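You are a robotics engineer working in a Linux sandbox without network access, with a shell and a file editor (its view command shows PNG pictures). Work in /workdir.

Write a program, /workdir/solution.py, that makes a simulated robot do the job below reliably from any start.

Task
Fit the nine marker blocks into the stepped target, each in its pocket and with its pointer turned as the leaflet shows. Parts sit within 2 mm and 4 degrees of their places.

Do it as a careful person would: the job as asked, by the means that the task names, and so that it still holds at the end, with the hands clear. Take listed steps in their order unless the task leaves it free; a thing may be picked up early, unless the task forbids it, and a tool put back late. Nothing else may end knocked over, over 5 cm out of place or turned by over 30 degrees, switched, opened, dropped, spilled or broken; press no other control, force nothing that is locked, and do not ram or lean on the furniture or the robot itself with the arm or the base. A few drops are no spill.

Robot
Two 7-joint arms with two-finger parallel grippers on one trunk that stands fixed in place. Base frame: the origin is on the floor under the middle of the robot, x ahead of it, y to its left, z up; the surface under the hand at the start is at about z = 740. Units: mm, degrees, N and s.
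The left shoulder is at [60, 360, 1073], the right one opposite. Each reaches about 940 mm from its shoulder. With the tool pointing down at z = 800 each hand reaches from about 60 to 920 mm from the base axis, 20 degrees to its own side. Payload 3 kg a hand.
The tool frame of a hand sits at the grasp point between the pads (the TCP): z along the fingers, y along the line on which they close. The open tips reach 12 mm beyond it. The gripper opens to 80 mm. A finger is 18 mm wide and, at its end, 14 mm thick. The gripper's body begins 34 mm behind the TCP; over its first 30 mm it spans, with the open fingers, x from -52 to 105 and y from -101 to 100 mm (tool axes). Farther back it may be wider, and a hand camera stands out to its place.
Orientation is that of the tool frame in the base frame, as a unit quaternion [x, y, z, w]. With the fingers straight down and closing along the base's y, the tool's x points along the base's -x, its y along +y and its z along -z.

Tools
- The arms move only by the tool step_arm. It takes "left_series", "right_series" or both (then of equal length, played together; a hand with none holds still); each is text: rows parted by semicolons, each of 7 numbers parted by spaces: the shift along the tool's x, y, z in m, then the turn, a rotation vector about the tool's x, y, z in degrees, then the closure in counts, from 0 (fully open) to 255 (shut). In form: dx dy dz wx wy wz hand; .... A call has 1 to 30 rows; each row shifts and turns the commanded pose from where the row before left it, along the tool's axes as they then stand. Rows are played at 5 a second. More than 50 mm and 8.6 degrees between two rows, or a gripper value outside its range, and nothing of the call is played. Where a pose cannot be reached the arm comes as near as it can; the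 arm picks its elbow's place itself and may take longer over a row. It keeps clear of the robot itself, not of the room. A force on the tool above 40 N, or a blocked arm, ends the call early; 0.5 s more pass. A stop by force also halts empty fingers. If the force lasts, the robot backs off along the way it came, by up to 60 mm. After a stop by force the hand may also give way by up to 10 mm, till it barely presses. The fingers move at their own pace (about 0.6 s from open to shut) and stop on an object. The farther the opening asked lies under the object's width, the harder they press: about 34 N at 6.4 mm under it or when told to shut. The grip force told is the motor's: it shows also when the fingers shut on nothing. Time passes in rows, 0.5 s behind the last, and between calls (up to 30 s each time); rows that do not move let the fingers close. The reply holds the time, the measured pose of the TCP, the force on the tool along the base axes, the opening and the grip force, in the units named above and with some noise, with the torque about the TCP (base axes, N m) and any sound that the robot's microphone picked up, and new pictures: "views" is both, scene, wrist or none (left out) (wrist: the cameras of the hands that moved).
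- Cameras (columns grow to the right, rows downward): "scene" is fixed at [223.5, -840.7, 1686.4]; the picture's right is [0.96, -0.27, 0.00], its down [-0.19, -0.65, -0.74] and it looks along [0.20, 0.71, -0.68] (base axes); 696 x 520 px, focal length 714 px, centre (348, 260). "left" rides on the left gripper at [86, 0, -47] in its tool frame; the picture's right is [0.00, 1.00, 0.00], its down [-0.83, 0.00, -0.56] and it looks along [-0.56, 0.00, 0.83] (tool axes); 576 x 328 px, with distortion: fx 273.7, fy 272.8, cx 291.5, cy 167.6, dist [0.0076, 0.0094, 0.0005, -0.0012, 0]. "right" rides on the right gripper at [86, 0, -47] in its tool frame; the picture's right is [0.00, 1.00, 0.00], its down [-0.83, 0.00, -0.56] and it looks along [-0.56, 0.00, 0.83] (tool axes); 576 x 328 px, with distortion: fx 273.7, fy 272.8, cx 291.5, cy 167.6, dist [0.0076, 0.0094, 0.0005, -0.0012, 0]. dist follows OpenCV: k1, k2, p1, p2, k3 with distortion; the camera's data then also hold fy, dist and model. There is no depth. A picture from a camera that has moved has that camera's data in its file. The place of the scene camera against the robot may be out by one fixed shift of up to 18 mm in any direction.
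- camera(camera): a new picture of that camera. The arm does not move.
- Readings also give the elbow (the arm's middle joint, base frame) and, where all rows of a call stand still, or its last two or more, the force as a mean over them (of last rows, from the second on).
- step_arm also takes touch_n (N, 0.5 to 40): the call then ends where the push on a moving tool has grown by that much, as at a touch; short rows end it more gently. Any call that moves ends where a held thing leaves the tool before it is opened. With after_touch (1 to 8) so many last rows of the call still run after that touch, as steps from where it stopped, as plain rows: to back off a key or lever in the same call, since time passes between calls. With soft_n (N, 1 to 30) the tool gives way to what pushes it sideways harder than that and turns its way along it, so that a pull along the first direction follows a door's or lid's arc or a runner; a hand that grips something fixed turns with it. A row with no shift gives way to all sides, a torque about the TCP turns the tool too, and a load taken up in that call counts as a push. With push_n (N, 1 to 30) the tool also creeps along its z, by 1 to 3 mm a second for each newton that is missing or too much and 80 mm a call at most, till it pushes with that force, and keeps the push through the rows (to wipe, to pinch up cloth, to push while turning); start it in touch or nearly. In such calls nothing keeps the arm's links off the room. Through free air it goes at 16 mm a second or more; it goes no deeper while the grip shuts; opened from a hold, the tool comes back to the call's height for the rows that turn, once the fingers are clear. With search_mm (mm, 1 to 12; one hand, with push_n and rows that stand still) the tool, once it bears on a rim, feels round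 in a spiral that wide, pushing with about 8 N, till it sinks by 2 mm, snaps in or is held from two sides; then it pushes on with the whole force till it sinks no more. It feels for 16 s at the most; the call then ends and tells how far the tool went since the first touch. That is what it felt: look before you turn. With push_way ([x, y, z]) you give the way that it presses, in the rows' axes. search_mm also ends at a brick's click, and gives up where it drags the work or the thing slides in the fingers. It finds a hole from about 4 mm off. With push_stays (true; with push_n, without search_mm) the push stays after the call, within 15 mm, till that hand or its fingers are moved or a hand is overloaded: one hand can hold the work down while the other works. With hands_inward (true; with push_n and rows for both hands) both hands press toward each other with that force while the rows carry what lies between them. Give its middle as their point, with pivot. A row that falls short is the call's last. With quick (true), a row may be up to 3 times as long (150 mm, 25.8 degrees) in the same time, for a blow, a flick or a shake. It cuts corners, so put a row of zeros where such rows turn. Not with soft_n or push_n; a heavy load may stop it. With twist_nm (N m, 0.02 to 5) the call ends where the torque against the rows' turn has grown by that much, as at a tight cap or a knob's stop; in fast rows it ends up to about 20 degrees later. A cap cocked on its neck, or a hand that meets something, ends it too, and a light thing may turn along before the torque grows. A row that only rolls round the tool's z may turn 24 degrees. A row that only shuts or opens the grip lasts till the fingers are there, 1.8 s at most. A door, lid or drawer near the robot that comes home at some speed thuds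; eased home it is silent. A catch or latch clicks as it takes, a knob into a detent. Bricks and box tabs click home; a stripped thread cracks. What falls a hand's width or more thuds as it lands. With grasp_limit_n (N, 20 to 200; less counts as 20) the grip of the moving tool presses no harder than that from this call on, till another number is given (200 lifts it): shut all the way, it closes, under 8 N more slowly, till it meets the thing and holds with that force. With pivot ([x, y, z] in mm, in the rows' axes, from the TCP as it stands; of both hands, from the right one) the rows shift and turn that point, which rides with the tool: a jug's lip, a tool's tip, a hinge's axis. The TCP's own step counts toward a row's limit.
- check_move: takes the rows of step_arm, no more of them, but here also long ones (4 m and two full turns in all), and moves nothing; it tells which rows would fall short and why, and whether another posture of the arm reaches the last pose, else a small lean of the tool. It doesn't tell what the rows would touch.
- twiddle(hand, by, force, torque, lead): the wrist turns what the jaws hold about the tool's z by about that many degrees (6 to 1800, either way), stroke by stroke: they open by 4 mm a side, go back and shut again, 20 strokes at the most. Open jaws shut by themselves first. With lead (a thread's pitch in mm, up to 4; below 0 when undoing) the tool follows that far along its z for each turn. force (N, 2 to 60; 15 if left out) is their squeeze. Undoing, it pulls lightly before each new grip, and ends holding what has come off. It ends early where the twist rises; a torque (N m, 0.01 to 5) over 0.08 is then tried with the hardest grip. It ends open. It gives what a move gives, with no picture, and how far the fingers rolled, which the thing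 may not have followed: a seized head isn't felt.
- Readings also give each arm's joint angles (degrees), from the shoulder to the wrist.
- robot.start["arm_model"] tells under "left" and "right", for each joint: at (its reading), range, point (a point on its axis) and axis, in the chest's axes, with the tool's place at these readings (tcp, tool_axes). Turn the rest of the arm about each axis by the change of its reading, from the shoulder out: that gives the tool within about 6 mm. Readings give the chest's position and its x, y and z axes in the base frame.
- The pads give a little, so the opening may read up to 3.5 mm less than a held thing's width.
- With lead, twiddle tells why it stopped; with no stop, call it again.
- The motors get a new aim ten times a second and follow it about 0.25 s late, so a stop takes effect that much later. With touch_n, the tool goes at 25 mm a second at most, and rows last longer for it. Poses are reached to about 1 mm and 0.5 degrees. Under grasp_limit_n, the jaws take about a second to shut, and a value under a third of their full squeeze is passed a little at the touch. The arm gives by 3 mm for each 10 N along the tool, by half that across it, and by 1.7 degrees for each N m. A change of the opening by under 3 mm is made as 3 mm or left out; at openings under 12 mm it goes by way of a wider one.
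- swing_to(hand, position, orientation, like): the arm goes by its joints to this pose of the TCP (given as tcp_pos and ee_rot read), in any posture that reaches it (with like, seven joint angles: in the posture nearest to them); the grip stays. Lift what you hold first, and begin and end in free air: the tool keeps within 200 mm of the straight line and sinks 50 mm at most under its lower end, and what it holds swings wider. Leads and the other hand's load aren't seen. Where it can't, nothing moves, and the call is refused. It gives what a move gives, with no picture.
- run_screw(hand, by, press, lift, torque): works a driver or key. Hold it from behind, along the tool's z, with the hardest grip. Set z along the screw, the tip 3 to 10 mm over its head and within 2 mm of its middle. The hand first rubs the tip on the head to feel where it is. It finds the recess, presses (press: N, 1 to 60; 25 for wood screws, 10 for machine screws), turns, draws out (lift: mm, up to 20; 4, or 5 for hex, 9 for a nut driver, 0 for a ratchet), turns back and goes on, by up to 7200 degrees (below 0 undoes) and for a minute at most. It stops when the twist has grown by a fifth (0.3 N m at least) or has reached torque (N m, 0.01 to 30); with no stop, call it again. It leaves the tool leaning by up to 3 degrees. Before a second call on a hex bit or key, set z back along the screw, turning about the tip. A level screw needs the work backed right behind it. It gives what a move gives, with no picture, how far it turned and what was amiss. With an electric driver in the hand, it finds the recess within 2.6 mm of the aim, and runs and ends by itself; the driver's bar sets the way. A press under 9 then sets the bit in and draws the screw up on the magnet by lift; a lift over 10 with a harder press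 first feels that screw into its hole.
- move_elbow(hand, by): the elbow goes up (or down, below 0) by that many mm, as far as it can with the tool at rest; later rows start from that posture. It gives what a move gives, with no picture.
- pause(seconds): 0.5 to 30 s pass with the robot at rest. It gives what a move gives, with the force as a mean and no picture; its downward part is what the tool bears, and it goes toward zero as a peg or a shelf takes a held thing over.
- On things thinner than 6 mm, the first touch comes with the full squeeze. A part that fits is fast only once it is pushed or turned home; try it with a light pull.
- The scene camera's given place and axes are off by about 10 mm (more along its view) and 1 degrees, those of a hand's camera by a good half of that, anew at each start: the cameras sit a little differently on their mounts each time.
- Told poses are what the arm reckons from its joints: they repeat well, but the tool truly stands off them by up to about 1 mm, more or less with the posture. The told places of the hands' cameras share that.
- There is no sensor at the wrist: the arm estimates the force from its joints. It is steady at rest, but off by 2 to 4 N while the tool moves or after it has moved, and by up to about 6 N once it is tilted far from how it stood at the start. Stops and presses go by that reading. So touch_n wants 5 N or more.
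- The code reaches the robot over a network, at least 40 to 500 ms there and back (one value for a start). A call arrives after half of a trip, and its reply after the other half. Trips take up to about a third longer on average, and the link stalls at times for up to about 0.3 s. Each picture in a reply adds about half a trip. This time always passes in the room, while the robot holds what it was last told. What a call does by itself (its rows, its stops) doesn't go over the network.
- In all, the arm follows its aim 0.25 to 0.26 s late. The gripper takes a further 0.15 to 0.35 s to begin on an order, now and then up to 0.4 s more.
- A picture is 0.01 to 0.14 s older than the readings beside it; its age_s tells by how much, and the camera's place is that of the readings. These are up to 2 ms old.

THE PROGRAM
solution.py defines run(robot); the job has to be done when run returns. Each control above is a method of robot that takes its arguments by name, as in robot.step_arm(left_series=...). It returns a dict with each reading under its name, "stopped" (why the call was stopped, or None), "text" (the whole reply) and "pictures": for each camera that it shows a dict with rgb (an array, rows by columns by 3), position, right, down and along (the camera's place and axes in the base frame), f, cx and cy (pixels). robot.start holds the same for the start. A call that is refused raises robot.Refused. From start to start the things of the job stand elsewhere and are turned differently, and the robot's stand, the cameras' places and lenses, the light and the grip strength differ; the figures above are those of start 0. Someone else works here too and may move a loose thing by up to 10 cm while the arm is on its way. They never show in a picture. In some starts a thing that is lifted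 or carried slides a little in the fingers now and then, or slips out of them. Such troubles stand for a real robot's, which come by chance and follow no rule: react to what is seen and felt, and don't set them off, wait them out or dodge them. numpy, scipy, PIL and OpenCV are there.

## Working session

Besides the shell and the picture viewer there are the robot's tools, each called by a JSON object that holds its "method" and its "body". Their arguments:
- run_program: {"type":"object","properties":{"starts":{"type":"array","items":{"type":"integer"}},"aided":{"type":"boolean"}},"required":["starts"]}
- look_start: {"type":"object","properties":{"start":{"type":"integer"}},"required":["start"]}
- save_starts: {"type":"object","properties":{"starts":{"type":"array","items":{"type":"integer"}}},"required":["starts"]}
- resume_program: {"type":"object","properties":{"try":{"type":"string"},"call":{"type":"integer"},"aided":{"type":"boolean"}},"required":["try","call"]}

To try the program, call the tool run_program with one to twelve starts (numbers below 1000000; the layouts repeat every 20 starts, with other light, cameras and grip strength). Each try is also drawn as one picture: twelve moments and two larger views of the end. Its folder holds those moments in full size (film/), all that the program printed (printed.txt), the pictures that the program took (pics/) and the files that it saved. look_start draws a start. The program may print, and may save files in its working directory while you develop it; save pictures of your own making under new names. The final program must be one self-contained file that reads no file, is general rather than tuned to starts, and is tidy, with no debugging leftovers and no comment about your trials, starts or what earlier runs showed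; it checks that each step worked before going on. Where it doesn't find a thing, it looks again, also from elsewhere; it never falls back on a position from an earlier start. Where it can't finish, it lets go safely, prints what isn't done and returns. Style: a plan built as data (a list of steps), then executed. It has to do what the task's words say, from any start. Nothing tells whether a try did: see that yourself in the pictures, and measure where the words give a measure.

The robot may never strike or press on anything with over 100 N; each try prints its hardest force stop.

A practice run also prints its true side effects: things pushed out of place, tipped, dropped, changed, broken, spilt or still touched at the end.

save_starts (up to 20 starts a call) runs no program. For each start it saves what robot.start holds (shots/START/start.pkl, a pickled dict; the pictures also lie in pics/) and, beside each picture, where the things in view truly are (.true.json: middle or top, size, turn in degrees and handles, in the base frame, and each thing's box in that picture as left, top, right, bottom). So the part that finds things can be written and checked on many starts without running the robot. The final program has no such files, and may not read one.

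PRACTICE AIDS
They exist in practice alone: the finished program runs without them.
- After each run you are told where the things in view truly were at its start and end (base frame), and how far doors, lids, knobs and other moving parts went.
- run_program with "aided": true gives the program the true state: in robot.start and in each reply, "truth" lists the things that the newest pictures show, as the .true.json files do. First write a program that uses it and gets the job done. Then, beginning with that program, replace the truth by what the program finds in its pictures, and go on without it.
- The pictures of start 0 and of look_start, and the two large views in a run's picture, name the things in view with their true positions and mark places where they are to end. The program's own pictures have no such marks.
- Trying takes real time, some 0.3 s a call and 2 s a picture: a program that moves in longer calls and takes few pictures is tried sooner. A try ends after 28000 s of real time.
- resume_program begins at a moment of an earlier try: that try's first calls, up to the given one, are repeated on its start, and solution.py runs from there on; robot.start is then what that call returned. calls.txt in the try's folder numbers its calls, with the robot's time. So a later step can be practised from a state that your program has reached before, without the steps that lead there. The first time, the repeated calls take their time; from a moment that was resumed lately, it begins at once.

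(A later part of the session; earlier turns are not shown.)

{"method": "run_program", "body": {"starts": [3], "aided": true}}

```text
start 3: the program ran to its end; ended at 363 s after 224 calls; force stops 0; side effects: none; picture: runs/008_start3/film.png
truly, at the start (base frame, mm): marker block middle [510.0, -241.0, 752.0], turned 163.0 degrees; marker block middle [292.0, 139.0, 752.0], turned -68.0 degrees; marker block middle [579.0, 106.0, 752.0], turned 52.0 degrees; marker block middle [302.0, -210.0, 752.0], turned 12.0 degrees; marker block middle [384.0, -43.0, 752.0], turned 167.0 degrees; marker block middle [605.0, 186.0, 752.0], turned 69.0 degrees; marker block middle [367.0, -127.0, 752.0], turned 65.0 degrees; marker block middle [468.0, 162.0, 752.0], turned -73.0 degrees; marker block middle [517.0, -315.0, 752.0], turned -155.0 degrees; green plug middle [449.0, -424.0, 747.0], turned -90.0 degrees; green plug middle [449.0, -476.0, 747.0], turned -90.0 degrees; red plug middle [447.0, -529.0, 747.0], turned -90.0 degrees; pocket camera middle [535.0, 296.0, 754.0], turned -86.0 degrees; marker tin middle [444.0, 297.0, 752.0], turned -95.0 degrees; green lead middle [349.0, -450.0, 743.0]; red plug middle [447.0, -581.0, 747.0], turned -90.0 degrees
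truly, at the end (base frame, mm): marker block middle [458.0, 24.0, 764.0], turned 0.0 degrees; marker block middle [458.0, -45.0, 764.0], turned -90.0 degrees; marker block middle [458.0, -115.0, 764.0], turned 90.0 degrees; marker block middle [514.0, 25.0, 780.0], turned 180.0 degrees; marker block middle [514.0, -45.0, 780.0], turned 90.0 degrees; marker block middle [514.0, -115.0, 780.0], turned 0.0 degrees; marker block middle [570.0, 25.0, 796.0], turned -90.0 degrees; marker block middle [570.0, -45.0, 796.0], turned 180.0 degrees; marker block middle [570.0, -115.0, 796.0], turned 0.0 degrees; red lead middle [349.0, -555.0, 743.0]; red plug middle [447.0, -529.0, 747.0], turned -90.0 degrees; red plug middle [447.0, -581.0, 747.0], turned -90.0 degrees; green lead middle [349.0, -450.0, 743.0]; green plug middle [449.0, -476.0, 747.0], turned -90.0 degrees; brown mailer right outer wall middle [388.0, 443.0, 741.0], turned to -0.0 degrees (shut 90.0, open 0.0); brown mailer right wall top middle [388.0, 415.0, 741.0], turned to -0.0 degrees (shut 90.0, open 0.0)
truly, parts that move: brown mailer front wall turns from 90 (shut) to 0 (open) degrees: 0 at the start, 0 to 0 on the way, 0 at the end; brown mailer right outer wall turns from 90 (shut) to 0 (open) degrees: -0 at the start, -0 to -0 on the way, -0 at the end; brown mailer right front ear turns from 90 (shut) to 0 (open) degrees: -0 at the start, -0 to -0 on the way, -0 at the end; brown mailer back wall turns from 90 (shut) to 0 (open) degrees: -0 at the start, -0 to -0 on the way, -0 at the end; brown mailer right wall top turns from 90 (shut) to 0 (open) degrees: -0 at the start, -0 to -0 on the way, -0 at the end; brown mailer right back ear turns from 90 (shut) to 0 (open) degrees: 0 at the start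, 0 to 0 on the way, 0 at the end; brown mailer right inner wall turns from 90 (shut) to 0 (open) degrees: 0 at the start, 0 to 0 on the way, 0 at the end; brown mailer right lid wing turns from 90 (shut) to 0 (open) degrees: 0 at the start, 0 to 0 on the way, 0 at the end
All nine blocks are in their pockets.
real 431 s, cpu 32 s, robot 363 s, calls 225
```

```bash
cd /workdir && cat runs/008_start3/trace.txt
```

```text
  5     5 look_at left [620 120 740] 440.0 0 [576.5 120.0 1092.7 179.9 20.0]
  5     5 spot_target 0.78 [511.8 -43.7 740.0 0.0 0.0]
  8     8 look_at left [422 106 740] 440.0 0 [379.0 106.2 1093.1 179.9 20.0]
 11    10 look_at left [622 126 740] 440.0 0 [578.6 126.9 1093.3 -179.5 20.0]
 15    17 look_at right [422 -194 740] 440.0 0 [378.0 -193.0 1093.1 -179.9 19.9]
 18    20 look_at right [622 -214 740] 440.0 0 [578.8 -214.5 1093.4 180.0 19.8]
 18    20 leaflet [654.6 -101.6 740.0 5.5 0.0] [0.25 0.36 0.26 0.36] 1.7s
 21    25 look_at right [512 -44 768] 200.0 0 [527.0 -43.5 887.8 180.0 20.1]
 21    25   fit_target [1.05 -4.35 1.41 -0.26 0.21 -0.34] 0.97/416
 24    28 look_at right [512 -44 768] 200.0 55 [521.2 -31.1 889.0 -125.3 19.8]
 24    28   fit_target [3.05 -4.09 1.82 -0.14 0.02 -0.36] 0.92/419
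 27    33 look_at right [512 -44 768] 200.0 -55 [520.1 -56.4 888.8 125.3 19.8]
 27    33   fit_target [-0.74 -2.57 1.54 -0.18 0.46 -0.39] 0.93/426
 27    33 calibrated right [1.38 0.34 1.67 -0.03 0.24 0.05] [513.6 -45.7 740.1 -0.4 0.2] [0.81 0.84 0.90]
 31    44 look_at left [514 -46 768] 200.0 0 [530.9 -46.0 888.2 -179.9 19.6]
 31    44   fit_target [-0.77 -0.72 -9.50 0.11 -0.21 0.51] 0.89/425
 34    47 look_at left [514 -46 768] 200.0 55 [523.0 -32.8 888.4 -125.2 19.9]
 34    47   fit_target [1.18 -1.28 -9.41 0.30 -0.20 0.59] 0.91/437
 37    52 look_at left [514 -46 768] 200.0 -55 [522.7 -58.4 888.1 125.4 20.3]
 37    52   fit_target [-1.59 1.04 -9.26 -0.20 -0.22 0.52] 0.90/436
 37    52 calibrated left [1.67 4.36 -8.28 0.19 -0.01 -0.02] [514.1 -44.9 739.6 0.2 0.1] [0.77 0.80 0.85]
 37    52 leaflet [659.7 -96.7 739.4 5.7 0.1] [0.26 0.35 0.26 0.36 0.18 0.17 0.17 0.18 0.18 0.18] 3.2s
 37    52 blocks {'yellow': '[302.5 -210.1 764.1 102.6 1.7]', 'green': '[510.7 -240.3 764.0 -107.6 1.1]', 'brown': '[604.1 186.4 763.9 159.5 0.9]', 'red': '[466.6 162.2 764.4 17.3 0.0]', 'blue': '[384.5 -43.7 763.7 -102.5 0.8]', 'orange': '[291.2 138.3 764.4 22.5 0.7]', 'purple': '[578.5 106.5 763.8 142.3 1.0]', 'pink': '[366.0 -127.2 764.4 153.9 1.1]', 'teal': '[514.2 -316.5 763.7 -65.8 0.9]'}
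 40    72 MOVE teal right from [514.2 -316.5 763.7 -65.8 0.9] to [570.5 -114.7 807.5 90.2 0.1] yaws -66 90 lean 15 [1 0 -10] 0  0.1s
 41    72   observe teal [0.3 2.7 0.7 0.9 -0.6 0.5]
 43    76     feel 8.0 [0.4 -0.5 -0.2] [-0.2 -0.2 0.0] [0.2, -0.9, 0.0] 
 47    80   held teal [-0.08 -0.00 -0.51 0.11 0.72 0.16] 0.95/60 w 39.2
 49    86   held teal [-0.17 -0.05 0.04 0.17 0.16 0.32] 0.93/59 w 39.0
 49    86   fit_target [-1.01 -0.67 0.55 -0.35 0.26 -0.37] 0.79/251
 50    88     feel 8.0 [0.1 0.6 0.7] [0.1 0.0 -0.3] [-0.6, 0.0, 0.3] 
 51    88     feel 8.0 [-0.4 -0.2 -1.1] [-0.1 0.0 -0.3] [-1.1, 0.0, 0.0] 
 52    90     feel 10.0 [0.3 0.3 3.2] [0.2 0.0 0.2] [0.3, -0.3, 0.1] touch
 55    92   observe teal [0.4 0.1 -0.3 -0.1 -0.4 0.5] seat 1.3 0.2; orange [2.3 -1.8 1.2 0.6 1.4 -0.6]
 58   103 MOVE red left from [466.6 162.2 764.4 17.3 0.0] to [570.2 -44.7 807.6 -89.8 0.1] yaws 17 -90 lean 0 [0 0 -12] 0  0.1s
 59   103   observe red [0.6 -0.1 -0.2 -0.1 -0.3 -0.1]
 61   106     feel 8.0 [0.8 -0.2 0.2] [0.1 -0.3 -0.2] [-1.2, 0.9, 0.2] 
 65   110   held red [0.44 0.12 0.21 -0.20 0.60 -0.06] 0.98/122 w 39.0
 67   115   held red [-0.26 0.01 0.10 -0.09 -0.30 0.07] 1.00/122 w 39.0
 67   115   fit_target [0.16 -0.18 0.21 0.16 -0.11 -0.04] 0.93/222
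 68   117     feel 8.0 [-1.4 -0.1 -0.6] [-0.2 0.4 0.2] [-0.8, 0.1, 1.4] 
 69   118     feel 8.0 [0.4 0.7 0.5] [0.2 -0.1 -0.5] [-1.0, 0.8, 1.2] 
 70   120     feel 10.0 [0.6 -0.1 3.1] [0.2 -0.1 0.2] [-1.0, 0.9, 2.2] touch
 73   122   observe red [0.3 0.2 -0.2 0.1 -1.0 -0.3] seat 0.8 1.0; pink [-2.2 -1.6 -0.1 2.6 -0.7 1.8]; yellow [0.4 -0.6 -0.3 0.0 -0.7 3.9]
 76   135 MOVE pink right from [368.6 -126.7 764.4 155.7 1.5] to [570.0 25.3 807.6 0.2 0.1] yaws 156 0 lean 0 [0 0 -12] 0  0.1s
 77   135   observe pink [0.3 1.4 1.2 -1.1 -0.3 -0.6]; yellow [0.4 0.7 2.0 1.6 -0.7 -4.4]
 79   138     feel 8.0 [-0.1 0.7 -0.4] [0.2 -0.1 -0.1] [0.3, -0.4, -0.5] 
 83   142   held pink [-0.76 0.13 0.42 0.53 0.88 0.20] 0.99/106 w 39.0
 85   148   held pink [0.10 -0.08 0.00 0.08 0.07 0.20] 1.00/106 w 39.0
 85   148   fit_target [-0.68 -0.43 0.31 -0.23 0.12 -0.65] 0.85/162
 86   150     feel 8.0 [-0.7 -0.1 0.3] [0.1 0.3 -0.0] [0.1, -0.6, -1.7] 
 87   151     feel 8.0 [0.6 0.4 -0.0] [0.1 -0.5 0.1] [-0.4, -0.8, -2.0] 
 88   152     feel 10.0 [-0.1 -0.0 11.3] [0.1 -0.3 0.1] [0.1, -0.2, -1.1] touch
 90   153   held pink [-0.00 -0.01 -0.01 0.03 0.01 0.06] 1.00/106 w 39.0
 90   153   fit_target [-0.64 -0.59 0.42 -0.34 0.14 -0.68] 0.83/162
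 91   155     feel 8.0 [0.2 -0.2 -0.5] [-0.1 0.2 0.1] [-0.1, -0.6, -1.1] 
 92   156     feel 8.0 [0.1 -0.2 0.3] [-0.0 -0.4 0.1] [0.0, 0.0, -0.9] 
 93   157     feel 10.0 [0.2 0.4 3.9] [-0.0 0.2 0.1] [-1.8, -2.5, 6.6] 
 96   161   observe pink [0.0 0.3 1.1 0.2 -0.5 -0.1] seat 1.2 0.9; brown [-1.0 1.2 1.5 -0.2 0.7 -1.4]; purple [-1.3 0.9 1.2 -0.1 -1.3 -0.3]
 99   172 MOVE brown left from [605.4 184.5 764.7 159.1 0.3] to [514.4 -114.9 791.6 90.2 0.1] yaws 69 0 lean -8 [0 1 -11] 0  0.1s
100   172   observe brown [1.0 -1.0 -0.6 -0.3 0.4 0.5]
102   175     feel 8.0 [0.6 0.1 -0.2] [-0.2 0.1 -0.3] [-1.2, 1.2, 0.9] 
106   179   held brown [-0.19 0.05 0.01 0.32 -0.13 -0.18] 1.00/122 w 39.0
108   183   held brown [-0.03 0.02 0.04 -0.01 -0.08 0.05] 0.98/122 w 39.0
108   183   fit_target [-0.58 0.26 -0.47 0.20 0.21 0.15] 0.91/288
109   186     feel 8.0 [-0.1 -0.2 0.1] [-0.1 -0.1 0.7] [-1.2, 0.9, -1.0] 
110   186     feel 8.0 [0.1 0.4 0.4] [-0.3 0.3 -0.3] [-0.7, 0.8, 0.7] 
111   188     feel 10.0 [0.4 0.0 4.4] [0.1 -0.1 -0.1] [-1.8, 0.9, 2.1] touch
114   190   observe brown [0.0 -0.4 1.0 -0.5 -0.0 0.2] seat 0.3 0.5
117   202 MOVE blue right from [384.7 -44.4 764.6 -103.4 0.4] to [514.2 -44.9 791.6 -179.8 0.1] yaws 77 0 lean 0 [0 0 -12] 0  0.1s
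118   202   observe blue [0.1 -1.0 0.2 0.2 0.1 -0.2]
120   205     feel 8.0 [0.4 0.9 0.2] [0.0 -0.2 0.1] [0.0, -0.6, -1.1] 
124   209   held blue [0.62 0.13 0.45 -0.25 1.08 0.16] 1.00/83 w 39.0
126   213   held blue [0.04 -0.05 -0.01 0.05 0.05 -0.03] 1.00/83 w 39.0
126   213   fit_target [-0.54 -0.49 0.42 0.03 0.16 -0.58] 0.91/208
127   215     feel 8.0 [0.3 -0.0 -0.8] [-0.0 0.3 0.3] [1.3, -1.1, 0.0] 
128   216     feel 8.0 [-0.2 -1.0 0.6] [0.3 -0.3 -0.1] [0.3, -0.5, -0.7] 
129   218     feel 10.0 [-0.0 0.4 3.6] [-0.4 0.1 -0.1] [1.4, -1.3, -0.7] touch
132   220   observe blue [-0.1 -0.1 -0.0 0.1 0.8 -0.1] seat 0.7 0.9
135   231 MOVE purple left from [579.4 104.5 764.3 141.6 0.3] to [548.4 165.2 763.7 150.2 0.1] yaws -38 -30 lean 22 [-2 0 -9] 0 ASIDE 0.2s
136   231   observe purple [1.2 -1.1 -0.0 0.3 0.7 0.7]
138   235     feel 8.0 [-0.2 -0.2 -0.6] [-0.2 0.2 0.2] [-1.0, 1.6, 2.3] 
142   238   held purple [-1.03 -0.15 0.31 0.17 0.01 0.28] 0.84/58 w 39.4
144   240   held purple [0.51 0.25 -0.34 0.07 0.21 -0.54] 0.91/58 w 39.4
145   243     feel 8.0 [0.1 0.0 0.1] [0.1 0.1 -0.4] [-0.2, 1.2, 1.9] 
146   244     feel 10.0 [0.4 -0.6 3.7] [-0.2 -0.4 0.3] [-1.3, 1.3, 3.5] touch
149   247   observe purple [-0.6 0.4 0.5 0.2 0.3 -0.6]
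151   253 MOVE yellow left from [302.3 -209.4 765.8 102.1 1.6] to [513.9 25.1 791.7 -89.8 0.1] yaws -168 0 lean 0 [0 0 -12] 0  0.0s
152   253   observe yellow [-0.1 0.0 -1.3 -1.1 -0.7 0.2]
154   256     feel 8.0 [0.2 -0.4 -0.5] [-0.1 -0.0 -0.2] [-0.1, 1.6, 1.5] 
158   259   held yellow [-0.52 0.15 -0.03 -0.23 0.09 -0.11] 1.00/122 w 39.0
160   265   held yellow [0.15 0.03 -0.00 -0.15 0.45 0.01] 1.00/122 w 39.0
160   265   fit_target [0.45 -0.44 -0.08 -0.39 0.04 -0.19] 0.87/204
161   268     feel 8.0 [-0.5 0.1 -0.6] [0.2 -0.2 0.0] [-1.1, 0.3, 0.8] 
162   268     feel 8.0 [0.2 0.2 0.3] [-0.2 0.3 -0.4] [-1.1, 0.1, 0.3] 
163   270     feel 10.0 [0.2 -0.6 11.2] [0.1 -0.0 0.0] [-1.0, 1.4, 1.9] touch
165   271   held yellow [-0.05 -0.00 0.00 0.03 -0.14 0.03] 0.99/122 w 39.0
165   271   fit_target [0.33 -0.18 -0.43 -0.32 0.10 -0.09] 0.85/201
166   273     feel 8.0 [0.3 -0.1 0.6] [-0.2 0.1 0.2] [0.0, 0.1, 1.2] 
167   274     feel 8.0 [-0.4 0.1 -0.9] [0.2 -0.1 -0.3] [-0.9, -0.1, 0.9] 
168   275     feel 10.0 [-0.1 0.3 4.4] [-0.1 -0.1 0.3] [-2.5, 0.8, 2.7] touch
171   278   observe yellow [-0.1 0.2 0.8 1.0 0.1 -0.3] seat 0.7 1.0
173   281 MOVE purple left from [547.6 164.1 764.2 149.8 0.2] to [458.4 -115.1 775.7 -179.8 0.1] yaws -30 0 lean 0 [0 0 -12] 0  0.1s
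174   281   observe purple [-0.5 -1.1 0.0 0.2 0.7 -0.1]
176   284     feel 8.0 [0.3 0.9 -0.6] [-0.4 -0.1 -0.2] [-1.5, 1.4, 0.3] 
180   288   held purple [-0.02 0.13 -0.16 -0.05 0.67 -0.43] 0.94/127 w 39.0
182   291   held purple [-0.06 -0.00 0.04 -0.09 -0.12 -0.02] 1.00/127 w 39.0
182   291   fit_target [-0.37 0.50 -0.39 0.14 0.04 0.13] 0.89/177
183   294     feel 8.0 [0.8 0.0 0.3] [-0.1 -0.0 -0.0] [-1.3, 1.6, 0.6] 
184   295     feel 8.0 [-0.4 -0.5 -0.4] [0.5 0.2 -0.0] [-2.0, 0.6, 1.3] 
185   296     feel 10.0 [0.3 0.1 3.8] [-0.1 -0.0 -0.0] [-0.7, -0.3, 1.0] touch
188   298   observe purple [-0.9 -0.2 0.4 0.3 1.3 -0.2] seat 0.8 1.2
191   311 MOVE orange right from [294.0 137.5 765.6 21.9 2.1] to [458.2 -45.1 775.7 0.2 0.1] yaws 22 0 lean 0 [0 0 -12] 0  0.1s
192   311   observe orange [-2.3 1.5 -0.2 -1.3 -2.1 -0.4]
194   314     feel 8.0 [-0.2 0.8 -0.1] [0.2 -0.1 -0.2] [-0.9, -0.2, -0.4] 
198   319   held orange [0.07 0.08 0.98 -0.27 0.96 0.40] 1.00/102 w 39.0
200   322   held orange [-0.09 -0.02 0.05 0.03 -0.00 0.03] 1.00/101 w 39.0
200   322   fit_target [-0.79 -1.13 0.45 -0.00 0.18 -0.58] 0.87/162
201   324     feel 8.0 [-0.7 0.3 -0.6] [0.2 0.1 -0.3] [0.3, -0.5, -0.9] 
202   325     feel 8.0 [0.4 -0.2 0.5] [-0.2 -0.1 0.3] [0.8, -0.2, -0.2] 
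203   326     feel 10.0 [0.6 0.0 3.1] [0.0 -0.1 -0.3] [-0.1, -1.6, 6.6] 
206   329   observe orange [0.4 0.2 0.2 -0.2 -1.0 0.3] seat 0.9 0.9
209   336 MOVE green right from [510.6 -239.9 764.3 -107.2 0.7] to [457.9 24.9 775.8 90.2 0.1] yaws 163 0 lean 0 [0 0 -12] 0  0.1s
210   336   observe green [1.5 -0.3 0.3 -0.1 0.2 -0.3]
212   340     feel 8.0 [-0.6 -0.1 0.4] [-0.1 -0.1 0.1] [0.9, 0.4, -1.1] 
216   344   held green [0.24 0.11 0.41 0.38 0.26 -0.04] 1.00/89 w 39.0
218   350   held green [0.06 -0.07 0.01 0.10 0.11 0.17] 1.00/89 w 39.0
218   350   fit_target [-0.52 -1.28 0.31 -0.20 0.02 -0.51] 0.86/140
219   352     feel 8.0 [-0.1 -0.1 0.6] [-0.2 0.0 0.2] [0.5, -0.2, -1.5] 
220   353     feel 8.0 [-0.1 0.2 0.0] [0.1 -0.3 0.2] [-0.3, -0.9, -2.1] 
221   354     feel 10.0 [0.3 -0.4 3.6] [-0.1 0.2 0.2] [0.0, -0.5, 0.5] touch
224   357   observe green [-0.3 -0.4 0.5 -0.6 -0.6 -0.1] seat 1.2 0.9
225   363 PRINT All nine blocks are in their pockets.
```

View /workdir/runs/008_start3/film.png

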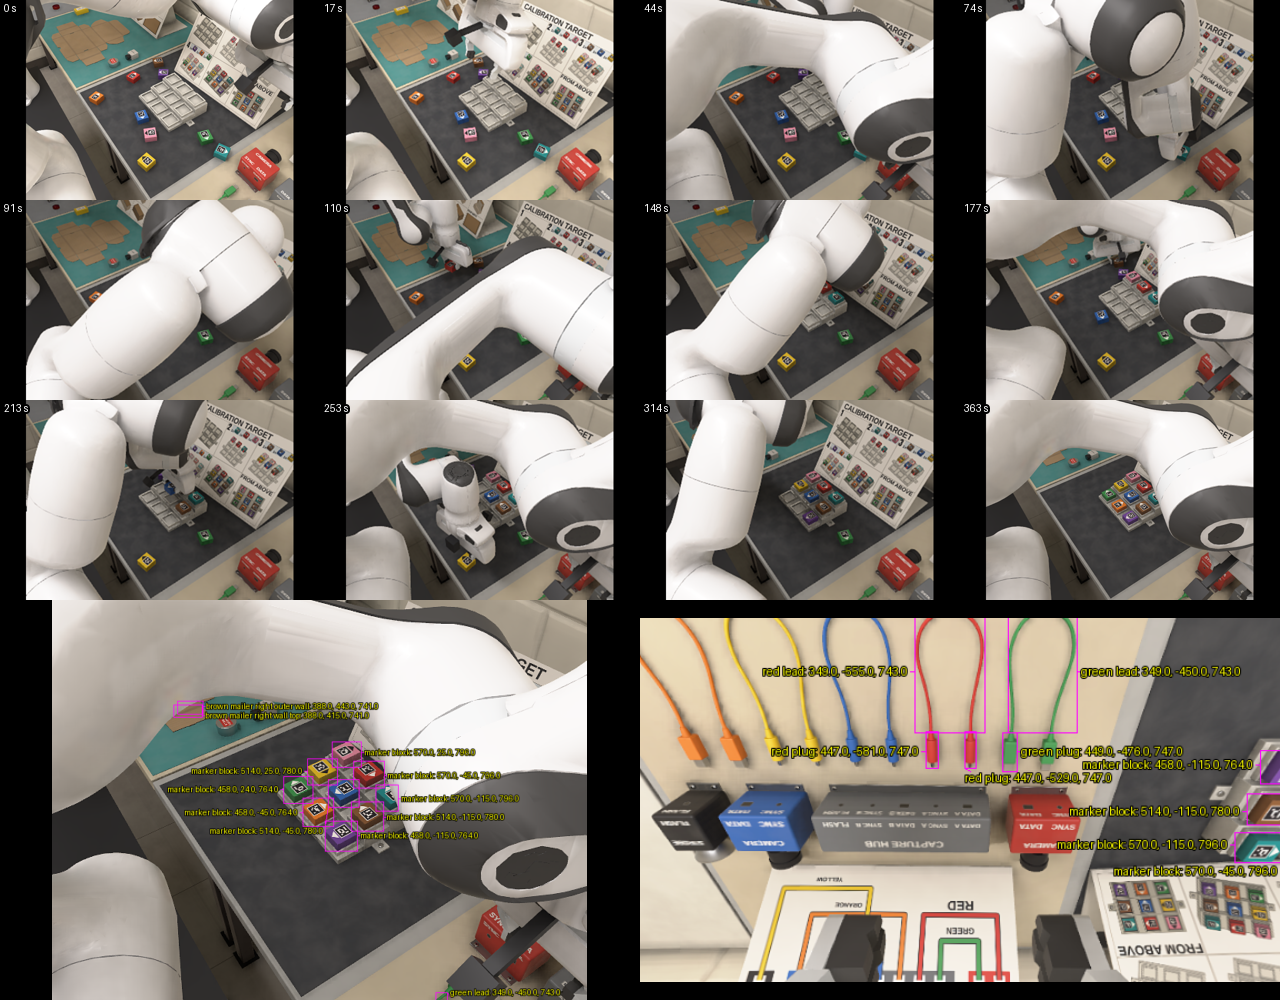

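{"method": "run_program", "body": {"starts": [0,1,2,5,13,15], "aided": true}}

```text
start 0: the program ran to its end; ended at 394 s after 237 calls; force stops 0; side effects: none; picture: runs/009_start0/film.png
truly, at the start (base frame, mm): marker block middle [598.0, -151.0, 752.0], turned 137.0 degrees; marker block middle [524.0, 250.0, 752.0], turned 127.0 degrees; marker block middle [444.0, 227.0, 752.0], turned 1.0 degrees; marker block middle [367.0, 32.0, 752.0], turned -115.0 degrees; marker block middle [359.0, 120.0, 752.0], turned 139.0 degrees; marker block middle [596.0, 325.0, 752.0], turned -135.0 degrees; marker block middle [411.0, -182.0, 752.0], turned -3.0 degrees; marker block middle [319.0, 196.0, 752.0], turned -42.0 degrees; marker block middle [294.0, 47.0, 752.0], turned -126.0 degrees; leaflet middle [762.0, 52.0, 873.0], turned -84.0 degrees; pocket camera middle [535.0, 397.0, 754.0], turned -86.0 degrees; marker tin middle [444.0, 397.0, 752.0], turned -95.0 degrees; green plug middle [449.0, -324.0, 747.0], turned -90.0 degrees; green plug middle [449.0, -376.0, 747.0], turned -90.0 degrees; wiring chart middle [768.0, -560.0, 873.0], turned -90.0 degrees; brown mailer right lid wing middle [542.0, 559.0, 741.0], turned to 0.0 degrees (shut 90.0, open 0.0)
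truly, at the end (base frame, mm): marker block middle [458.0, 126.0, 764.0], turned 0.0 degrees; marker block middle [458.0, 55.0, 764.0], turned -90.0 degrees; marker block middle [458.0, -14.0, 764.0], turned 90.0 degrees; marker block middle [514.0, 125.0, 780.0], turned -180.0 degrees; marker block middle [514.0, 55.0, 780.0], turned 90.0 degrees; marker block middle [514.0, -15.0, 780.0], turned 0.0 degrees; marker block middle [570.0, 126.0, 796.0], turned -90.0 degrees; brown mailer right outer wall middle [388.0, 543.0, 741.0], turned to -0.0 degrees (shut 90.0, open 0.0); brown mailer right wall top middle [388.0, 515.0, 741.0], turned to -0.0 degrees (shut 90.0, open 0.0); brown mailer right front ear middle [312.0, 550.0, 741.0], turned to -0.0 degrees (shut 90.0, open 0.0); brown mailer right inner wall middle [388.0, 487.0, 741.0], turned to 0.0 degrees (shut 90.0, open 0.0); red lead middle [350.0, -455.0, 743.0]; red plug middle [447.0, -481.0, 747.0], turned -90.0 degrees; brown mailer right back ear middle [463.0, 550.0, 741.0], turned to 0.0 degrees (shut 90.0, open 0.0); red plug middle [447.0, -429.0, 747.0], turned -90.0 degrees; brown mailer middle [388.0, 665.0, 741.0], turned -90.0 degrees
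truly, parts that move: brown mailer right lid wing turns from 90 (shut) to 0 (open) degrees: 0 at the start, 0 to 0 on the way, 0 at the end; brown mailer right outer wall turns from 90 (shut) to 0 (open) degrees: -0 at the start, -0 to -0 on the way, -0 at the end; brown mailer right wall top turns from 90 (shut) to 0 (open) degrees: -0 at the start, -0 to -0 on the way, -0 at the end; brown mailer right front ear turns from 90 (shut) to 0 (open) degrees: -0 at the start, -0 to -0 on the way, -0 at the end; brown mailer right inner wall turns from 90 (shut) to 0 (open) degrees: 0 at the start, 0 to 0 on the way, 0 at the end; brown mailer right back ear turns from 90 (shut) to 0 (open) degrees: 0 at the start, 0 to 0 on the way, 0 at the end; brown mailer front wall turns from 90 (shut) to 0 (open) degrees: 0 at the start, 0 to 0 on the way, 0 at the end
fit the green block: the right hand did not arrive: it fell short
All nine blocks are in their pockets.
real 495 s, cpu 31 s, robot 394 s, calls 238

start 1: the program ran to its end; ended at 403 s after 244 calls; force stops 0; side effects: none; picture: runs/009_start1/film.png
truly, at the start (base frame, mm): marker block middle [554.0, -101.0, 752.0], turned 124.0 degrees; marker block middle [600.0, 276.0, 752.0], turned -120.0 degrees; marker block middle [465.0, -143.0, 752.0], turned -116.0 degrees; marker block middle [779.0, -152.0, 752.0], turned -5.0 degrees; marker block middle [447.0, -38.0, 752.0], turned 124.0 degrees; marker block middle [417.0, 302.0, 752.0], turned -62.0 degrees; marker block middle [335.0, 123.0, 752.0], turned -52.0 degrees; marker block middle [423.0, 135.0, 752.0], turned 68.0 degrees; marker block middle [411.0, 65.0, 752.0], turned 88.0 degrees; green plug middle [499.0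, -274.0, 747.0], turned -90.0 degrees; green plug middle [499.0, -326.0, 747.0], turned -90.0 degrees; pocket camera middle [585.0, 447.0, 754.0], turned -86.0 degrees; leaflet middle [820.0, 117.0, 873.0], turned -79.0 degrees; marker tin middle [494.0, 447.0, 752.0], turned -95.0 degrees; green lead middle [399.0, -300.0, 743.0]; wiring chart middle [818.0, -510.0, 873.0], turned -90.0 degrees
truly, at the end (base frame, mm): marker block middle [508.0, 175.0, 764.0], turned 0.0 degrees; marker block middle [508.0, 106.0, 764.0], turned -90.0 degrees; marker block middle [508.0, 35.0, 764.0], turned 90.0 degrees; marker block middle [564.0, 176.0, 780.0], turned 180.0 degrees; marker block middle [564.0, 105.0, 780.0], turned 90.0 degrees; marker block middle [564.0, 35.0, 780.0], turned 0.0 degrees; marker block middle [620.0, 175.0, 796.0], turned -90.0 degrees; marker block middle [620.0, 106.0, 796.0], turned 180.0 degrees; marker block middle [620.0, 35.0, 796.0], turned 0.0 degrees; brown mailer right front ear middle [362.0, 600.0, 741.0], turned to -0.0 degrees (shut 90.0, open 0.0); brown mailer right inner wall middle [438.0, 537.0, 741.0], turned to 0.0 degrees (shut 90.0, open 0.0); brown mailer right wall top middle [438.0, 565.0, 741.0], turned to -0.0 degrees (shut 90.0, open 0.0); brown mailer right outer wall middle [438.0, 593.0, 741.0], turned to -0.0 degrees (shut 90.0, open 0.0); red lead middle [400.0, -405.0, 743.0]; marker tin middle [494.0, 447.0, 752.0], turned -95.0 degrees; red plug middle [497.0, -431.0, 747.0], turned -90.0 degrees
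truly, parts that move: brown mailer right inner wall turns from 90 (shut) to 0 (open) degrees: 0 at the start, 0 to 0 on the way, 0 at the end; brown mailer right wall top turns from 90 (shut) to 0 (open) degrees: -0 at the start, -0 to -0 on the way, -0 at the end; brown mailer right outer wall turns from 90 (shut) to 0 (open) degrees: -0 at the start, -0 to -0 on the way, -0 at the end; brown mailer right back ear turns from 90 (shut) to 0 (open) degrees: 0 at the start, 0 to 0 on the way, 0 at the end; brown mailer back wall turns from 90 (shut) to 0 (open) degrees: -0 at the start, -0 to -0 on the way, -0 at the end; brown mailer right lid wing turns from 90 (shut) to 0 (open) degrees: 0 at the start, 0 to 0 on the way, 0 at the end; brown mailer right front ear turns from 90 (shut) to 0 (open) degrees: -0 at the start, -0 to -0 on the way, -0 at the end
fit the green block: the right hand did not arrive: it fell short
All nine blocks are in their pockets.
real 500 s, cpu 32 s, robot 403 s, calls 245

start 2: the program ran to its end; ended at 1139 s after 579 calls; force stops 0; side effects: none; picture: runs/009_start2/film.png
truly, at the start (base frame, mm): marker block middle [828.0, -239.0, 752.0], turned -120.0 degrees; marker block middle [467.0, 98.0, 752.0], turned 76.0 degrees; marker block middle [408.0, 3.0, 752.0], turned -90.0 degrees; marker block middle [628.0, -171.0, 752.0], turned -97.0 degrees; marker block middle [489.0, 219.0, 752.0], turned -59.0 degrees; marker block middle [566.0, 238.0, 752.0], turned -5.0 degrees; marker block middle [479.0, -95.0, 752.0], turned -123.0 degrees; marker block middle [389.0, 167.0, 752.0], turned -113.0 degrees; marker block middle [516.0, -244.0, 752.0], turned -142.0 degrees; marker tin middle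 [544.0, 347.0, 752.0], turned -95.0 degrees; pocket camera middle [635.0, 346.0, 754.0], turned -86.0 degrees; green plug middle [549.0, -374.0, 747.0], turned -90.0 degrees; green lead middle [449.0, -400.0, 743.0]; brown mailer right inner wall middle [488.0, 437.0, 741.0], turned to 0.0 degrees (shut 90.0, open 0.0); green plug middle [549.0, -426.0, 747.0], turned -90.0 degrees; brown mailer right wall top middle [488.0, 465.0, 741.0], turned to -0.0 degrees (shut 90.0, open 0.0)
truly, at the end (base frame, mm): marker block middle [828.0, -239.0, 752.0], turned -120.0 degrees; marker block middle [467.0, 98.0, 752.0], turned 76.0 degrees; marker block middle [614.0, 75.0, 780.0], turned 180.0 degrees; marker block middle [614.0, 5.0, 780.0], turned 90.0 degrees; marker block middle [614.0, -65.0, 780.0], turned 0.0 degrees; marker block middle [670.0, 75.0, 796.0], turned -90.0 degrees; marker block middle [670.0, 5.0, 796.0], turned -180.0 degrees; marker block middle [670.0, -65.0, 796.0], turned 0.0 degrees; brown mailer right front ear middle [413.0, 500.0, 741.0], turned to -0.0 degrees (shut 90.0, open 0.0); red lead middle [449.0, -505.0, 743.0]; brown mailer front wall middle [411.0, 615.0, 741.0], turned to 0.0 degrees (shut 90.0, open 0.0); brown mailer right outer wall middle [488.0, 493.0, 741.0], turned to -0.0 degrees (shut 90.0, open 0.0); brown mailer right wall top middle [488.0, 465.0, 741.0], turned to -0.0 degrees (shut 90.0, open 0.0); brown mailer middle [488.0, 615.0, 741.0], turned -90.0 degrees; green lead middle [449.0, -400.0, 743.0]; brown mailer right inner wall middle [488.0, 437.0, 741.0], turned to 0.0 degrees (shut 90.0, open 0.0)
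truly, parts that move: brown mailer right inner wall turns from 90 (shut) to 0 (open) degrees: 0 at the start, 0 to 0 on the way, 0 at the end; brown mailer right wall top turns from 90 (shut) to 0 (open) degrees: -0 at the start, -0 to -0 on the way, -0 at the end; brown mailer right front ear turns from 90 (shut) to 0 (open) degrees: -0 at the start, -0 to -0 on the way, -0 at the end; brown mailer front wall turns from 90 (shut) to 0 (open) degrees: 0 at the start, 0 to 0 on the way, 0 at the end; brown mailer right outer wall turns from 90 (shut) to 0 (open) degrees: -0 at the start, -0 to -0 on the way, -0 at the end; brown mailer right back ear turns from 90 (shut) to 0 (open) degrees: 0 at the start, 0 to 0 on the way, 0 at the end; brown mailer right lid wing turns from 90 (shut) to 0 (open) degrees: 0 at the start, 0 to 0 on the way, 0 at the end; brown mailer tuck flap turns from 90 (shut) to 0 (open) degrees: -0 at the start, -0 to -0 on the way, -0 at the end
fit the yellow block: not to be seen: teal
fit the yellow block: not to be seen: teal
fit the yellow block: not to be seen: teal
fit the yellow block: not to be seen: teal
fit the yellow block: not to be seen: teal
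fit the yellow block: not to be seen: teal
Not done: fit the yellow block; fit the purple block; fit the orange block; fit the green block; check every block; take
real 1088 s, cpu 89 s, robot 1139 s, calls 580

start 5: the program ran to its end; ended at 62 s after 36 calls; force stops 0; side effects: none; picture: runs/009_start5/film.png
truly, at the start (base frame, mm): marker block middle [788.0, -188.0, 752.0], turned 65.0 degrees; marker block middle [796.0, 171.0, 752.0], turned 73.0 degrees; marker block middle [529.0, 218.0, 752.0], turned -38.0 degrees; marker block middle [617.0, -167.0, 752.0], turned -50.0 degrees; marker block middle [495.0, 38.0, 752.0], turned -68.0 degrees; marker block middle [780.0, 243.0, 752.0], turned 5.0 degrees; marker block middle [533.0, -144.0, 752.0], turned 87.0 degrees; marker block middle [706.0, 217.0, 752.0], turned -122.0 degrees; marker block middle [718.0, -192.0, 752.0], turned -94.0 degrees; green lead middle [549.0, -400.0, 743.0]; green plug middle [649.0, -374.0, 747.0], turned -90.0 degrees; green plug middle [649.0, -426.0, 747.0], turned -90.0 degrees; red plug middle [647.0, -479.0, 747.0], turned -90.0 degrees; red lead middle [550.0, -505.0, 743.0]; red plug middle [647.0, -531.0, 747.0], turned -90.0 degrees; marker tin middle [644.0, 347.0, 752.0], turned -95.0 degrees
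truly, at the end (base frame, mm): marker block middle [788.0, -188.0, 752.0], turned 65.0 degrees; marker block middle [796.0, 171.0, 752.0], turned 73.0 degrees; marker block middle [529.0, 218.0, 752.0], turned -38.0 degrees; marker block middle [617.0, -167.0, 752.0], turned -50.0 degrees; marker block middle [495.0, 38.0, 752.0], turned -68.0 degrees; marker block middle [780.0, 243.0, 752.0], turned 5.0 degrees; marker block middle [533.0, -144.0, 752.0], turned 87.0 degrees; marker block middle [706.0, 217.0, 752.0], turned -122.0 degrees; marker block middle [718.0, -192.0, 752.0], turned -94.0 degrees; leaflet middle [971.0, -83.0, 873.0], turned -97.0 degrees; pocket camera middle [735.0, 347.0, 754.0], turned -86.0 degrees; marker tin middle [644.0, 347.0, 752.0], turned -95.0 degrees; red lead middle [550.0, -505.0, 743.0]; green lead middle [549.0, -400.0, 743.0]; green plug middle [649.0, -374.0, 747.0], turned -90.0 degrees; red plug middle [647.0, -531.0, 747.0], turned -90.0 degrees
truly, parts that move: brown mailer right inner wall turns from 90 (shut) to 0 (open) degrees: 0 at the start, 0 to 0 on the way, 0 at the end; brown mailer right outer wall turns from 90 (shut) to 0 (open) degrees: -0 at the start, -0 to -0 on the way, -0 at the end; brown mailer right wall top turns from 90 (shut) to 0 (open) degrees: -0 at the start, -0 to -0 on the way, -0 at the end
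fit the teal block: there is no clear way for the left hand
fit the teal block: there is no clear way for the left hand
fit the teal block: there is no clear way for the left hand
fit the teal block: there is no clear way for the left hand
fit the teal block: there is no clear way for the left hand
fit the teal block: there is no clear way for the left hand
Not done: fit the teal block; fit the red block; fit the pink block; fit the brown block; fit the blue block; fit the ye
take the hands clear: there is no clear way for the left hand
take the hands clear: there is no clear way for the left hand
take the hands clear: there is no clear way for the left hand
take the hands clear: there is no clear way for the left hand
take the hands clear: there is no clear way for the left hand
take the hands clear: there is no clear way for the left hand
real 91 s, cpu 17 s, robot 62 s, calls 37

start 13: the program ran to its end; ended at 44 s after 26 calls; force stops 0; side effects: none; picture: runs/009_start13/film.png
truly, at the start (base frame, mm): marker block middle [743.0, -143.0, 752.0], turned -29.0 degrees; marker block middle [633.0, 24.0, 752.0], turned -82.0 degrees; marker block middle [837.0, 216.0, 752.0], turned -55.0 degrees; marker block middle [568.0, -106.0, 752.0], turned -47.0 degrees; marker block middle [609.0, 230.0, 752.0], turned 104.0 degrees; marker block middle [747.0, 277.0, 752.0], turned -6.0 degrees; marker block middle [647.0, -213.0, 752.0], turned -88.0 degrees; marker block middle [585.0, 120.0, 752.0], turned -58.0 degrees; marker block middle [564.0, -218.0, 752.0], turned -119.0 degrees; green lead middle [599.0, -350.0, 743.0]; green plug middle [699.0, -324.0, 747.0], turned -90.0 degrees; red lead middle [600.0, -455.0, 743.0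]; green plug middle [699.0, -376.0, 747.0], turned -90.0 degrees; marker tin middle [694.0, 397.0, 752.0], turned -95.0 degrees; red plug middle [697.0, -429.0, 747.0], turned -90.0 degrees; pocket camera middle [785.0, 397.0, 754.0], turned -86.0 degrees
truly, at the end (base frame, mm): marker block middle [743.0, -143.0, 752.0], turned -29.0 degrees; marker block middle [633.0, 24.0, 752.0], turned -82.0 degrees; marker block middle [837.0, 216.0, 752.0], turned -55.0 degrees; marker block middle [609.0, 230.0, 752.0], turned 104.0 degrees; marker block middle [747.0, 277.0, 752.0], turned -6.0 degrees; marker block middle [647.0, -213.0, 752.0], turned -88.0 degrees; marker block middle [585.0, 120.0, 752.0], turned -58.0 degrees; marker block middle [564.0, -218.0, 752.0], turned -119.0 degrees; leaflet middle [991.0, 31.0, 873.0], turned -94.0 degrees; marker tin middle [694.0, 397.0, 752.0], turned -95.0 degrees; pocket camera middle [785.0, 397.0, 754.0], turned -86.0 degrees; brown mailer right front ear middle [562.0, 550.0, 741.0], turned to -0.0 degrees (shut 90.0, open 0.0); brown mailer front wall middle [561.0, 665.0, 741.0], turned to 0.0 degrees (shut 90.0, open 0.0); green plug middle [699.0, -324.0, 747.0], turned -90.0 degrees; brown mailer right inner wall middle [638.0, 487.0, 741.0], turned to 0.0 degrees (shut 90.0, open 0.0); brown mailer right outer wall middle [638.0, 543.0, 741.0], turned to -0.0 degrees (shut 90.0, open 0.0)
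truly, parts that move: brown mailer right inner wall turns from 90 (shut) to 0 (open) degrees: 0 at the start, 0 to 0 on the way, 0 at the end; brown mailer right wall top turns from 90 (shut) to 0 (open) degrees: -0 at the start, -0 to -0 on the way, -0 at the end; brown mailer right outer wall turns from 90 (shut) to 0 (open) degrees: -0 at the start, -0 to -0 on the way, -0 at the end; brown mailer right front ear turns from 90 (shut) to 0 (open) degrees: -0 at the start, -0 to -0 on the way, -0 at the end; brown mailer front wall turns from 90 (shut) to 0 (open) degrees: 0 at the start, 0 to 0 on the way, 0 at the end
calibrate the left camera: there is no clear way for the right hand
calibrate the left camera: there is no clear way for the right hand
calibrate the left camera: there is no clear way for the right hand
calibrate the left camera: there is no clear way for the right hand
calibrate the left camera: there is no clear way for the right hand
calibrate the left camera: there is no clear way for the right hand
Not done: calibrate the left camera; place the leaflet more exactly; find the blocks; fit the teal block; fit the red bl
take the hands clear: there is no clear way for the right hand
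take the hands clear: there is no clear way for the right hand
take the hands clear: there is no clear way for the right hand
take the hands clear: there is no clear way for the right hand
take the hands clear: there is no clear way for the right hand
take the hands clear: there is no clear way for the right hand
real 59 s, cpu 6 s, robot 44 s, calls 27

start 15: the program ran to its end; ended at 392 s after 224 calls; force stops 0; side effects: none; picture: runs/009_start15/film.png
truly, at the start (base frame, mm): marker block middle [608.0, -125.0, 752.0], turned -72.0 degrees; marker block middle [370.0, 102.0, 752.0], turned -143.0 degrees; marker block middle [521.0, 206.0, 752.0], turned -142.0 degrees; marker block middle [401.0, 211.0, 752.0], turned 102.0 degrees; marker block middle [630.0, 219.0, 752.0], turned 130.0 degrees; marker block middle [486.0, 279.0, 752.0], turned 127.0 degrees; marker block middle [451.0, 92.0, 752.0], turned -144.0 degrees; marker block middle [366.0, 282.0, 752.0], turned 8.0 degrees; marker block middle [462.0, -135.0, 752.0], turned -41.0 degrees; marker tin middle [494.0, 397.0, 752.0], turned -95.0 degrees; pocket camera middle [585.0, 397.0, 754.0], turned -86.0 degrees; brown mailer right inner wall middle [438.0, 487.0, 741.0], turned to 0.0 degrees (shut 90.0, open 0.0); brown mailer right wall top middle [438.0, 515.0, 741.0], turned to -0.0 degrees (shut 90.0, open 0.0); brown mailer right outer wall middle [438.0, 543.0, 741.0], turned to -0.0 degrees (shut 90.0, open 0.0); brown mailer right back ear middle [513.0, 550.0, 741.0], turned to 0.0 degrees (shut 90.0, open 0.0); leaflet middle [828.0, 3.0, 873.0], turned -92.0 degrees
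truly, at the end (base frame, mm): marker block middle [508.0, 125.0, 764.0], turned 0.0 degrees; marker block middle [508.0, 55.0, 764.0], turned -90.0 degrees; marker block middle [508.0, -14.0, 764.0], turned 90.0 degrees; marker block middle [564.0, 125.0, 780.0], turned -180.0 degrees; marker block middle [564.0, 56.0, 780.0], turned 90.0 degrees; marker block middle [564.0, -15.0, 780.0], turned 0.0 degrees; marker block middle [620.0, 125.0, 796.0], turned -90.0 degrees; marker block middle [620.0, 55.0, 796.0], turned -180.0 degrees; marker block middle [620.0, -15.0, 796.0], turned 0.0 degrees; brown mailer right front ear middle [362.0, 550.0, 741.0], turned to -0.0 degrees (shut 90.0, open 0.0); red lead middle [400.0, -455.0, 743.0]; brown mailer right outer wall middle [438.0, 543.0, 741.0], turned to -0.0 degrees (shut 90.0, open 0.0); brown mailer front wall middle [361.0, 665.0, 741.0], turned to 0.0 degrees (shut 90.0, open 0.0); red plug middle [497.0, -481.0, 747.0], turned -90.0 degrees; brown mailer middle [438.0, 665.0, 741.0], turned -90.0 degrees; red plug middle [497.0, -429.0, 747.0], turned -90.0 degrees
truly, parts that move: brown mailer right inner wall turns from 90 (shut) to 0 (open) degrees: 0 at the start, 0 to 0 on the way, 0 at the end; brown mailer right wall top turns from 90 (shut) to 0 (open) degrees: -0 at the start, -0 to -0 on the way, -0 at the end; brown mailer right outer wall turns from 90 (shut) to 0 (open) degrees: -0 at the start, -0 to -0 on the way, -0 at the end; brown mailer right back ear turns from 90 (shut) to 0 (open) degrees: 0 at the start, 0 to 0 on the way, 0 at the end; brown mailer right front ear turns from 90 (shut) to 0 (open) degrees: -0 at the start, -0 to -0 on the way, -0 at the end; brown mailer front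 wall turns from 90 (shut) to 0 (open) degrees: 0 at the start, 0 to 0 on the way, 0 at the end; brown mailer right lid wing turns from 90 (shut) to 0 (open) degrees: 0 at the start, 0 to 0 on the way, 0 at the end
fit the orange block: the left hand did not arrive: stopped in row 6 (left hand): the held thing left the tool
All nine blocks are in their pockets.
real 450 s, cpu 31 s, robot 392 s, calls 225
```

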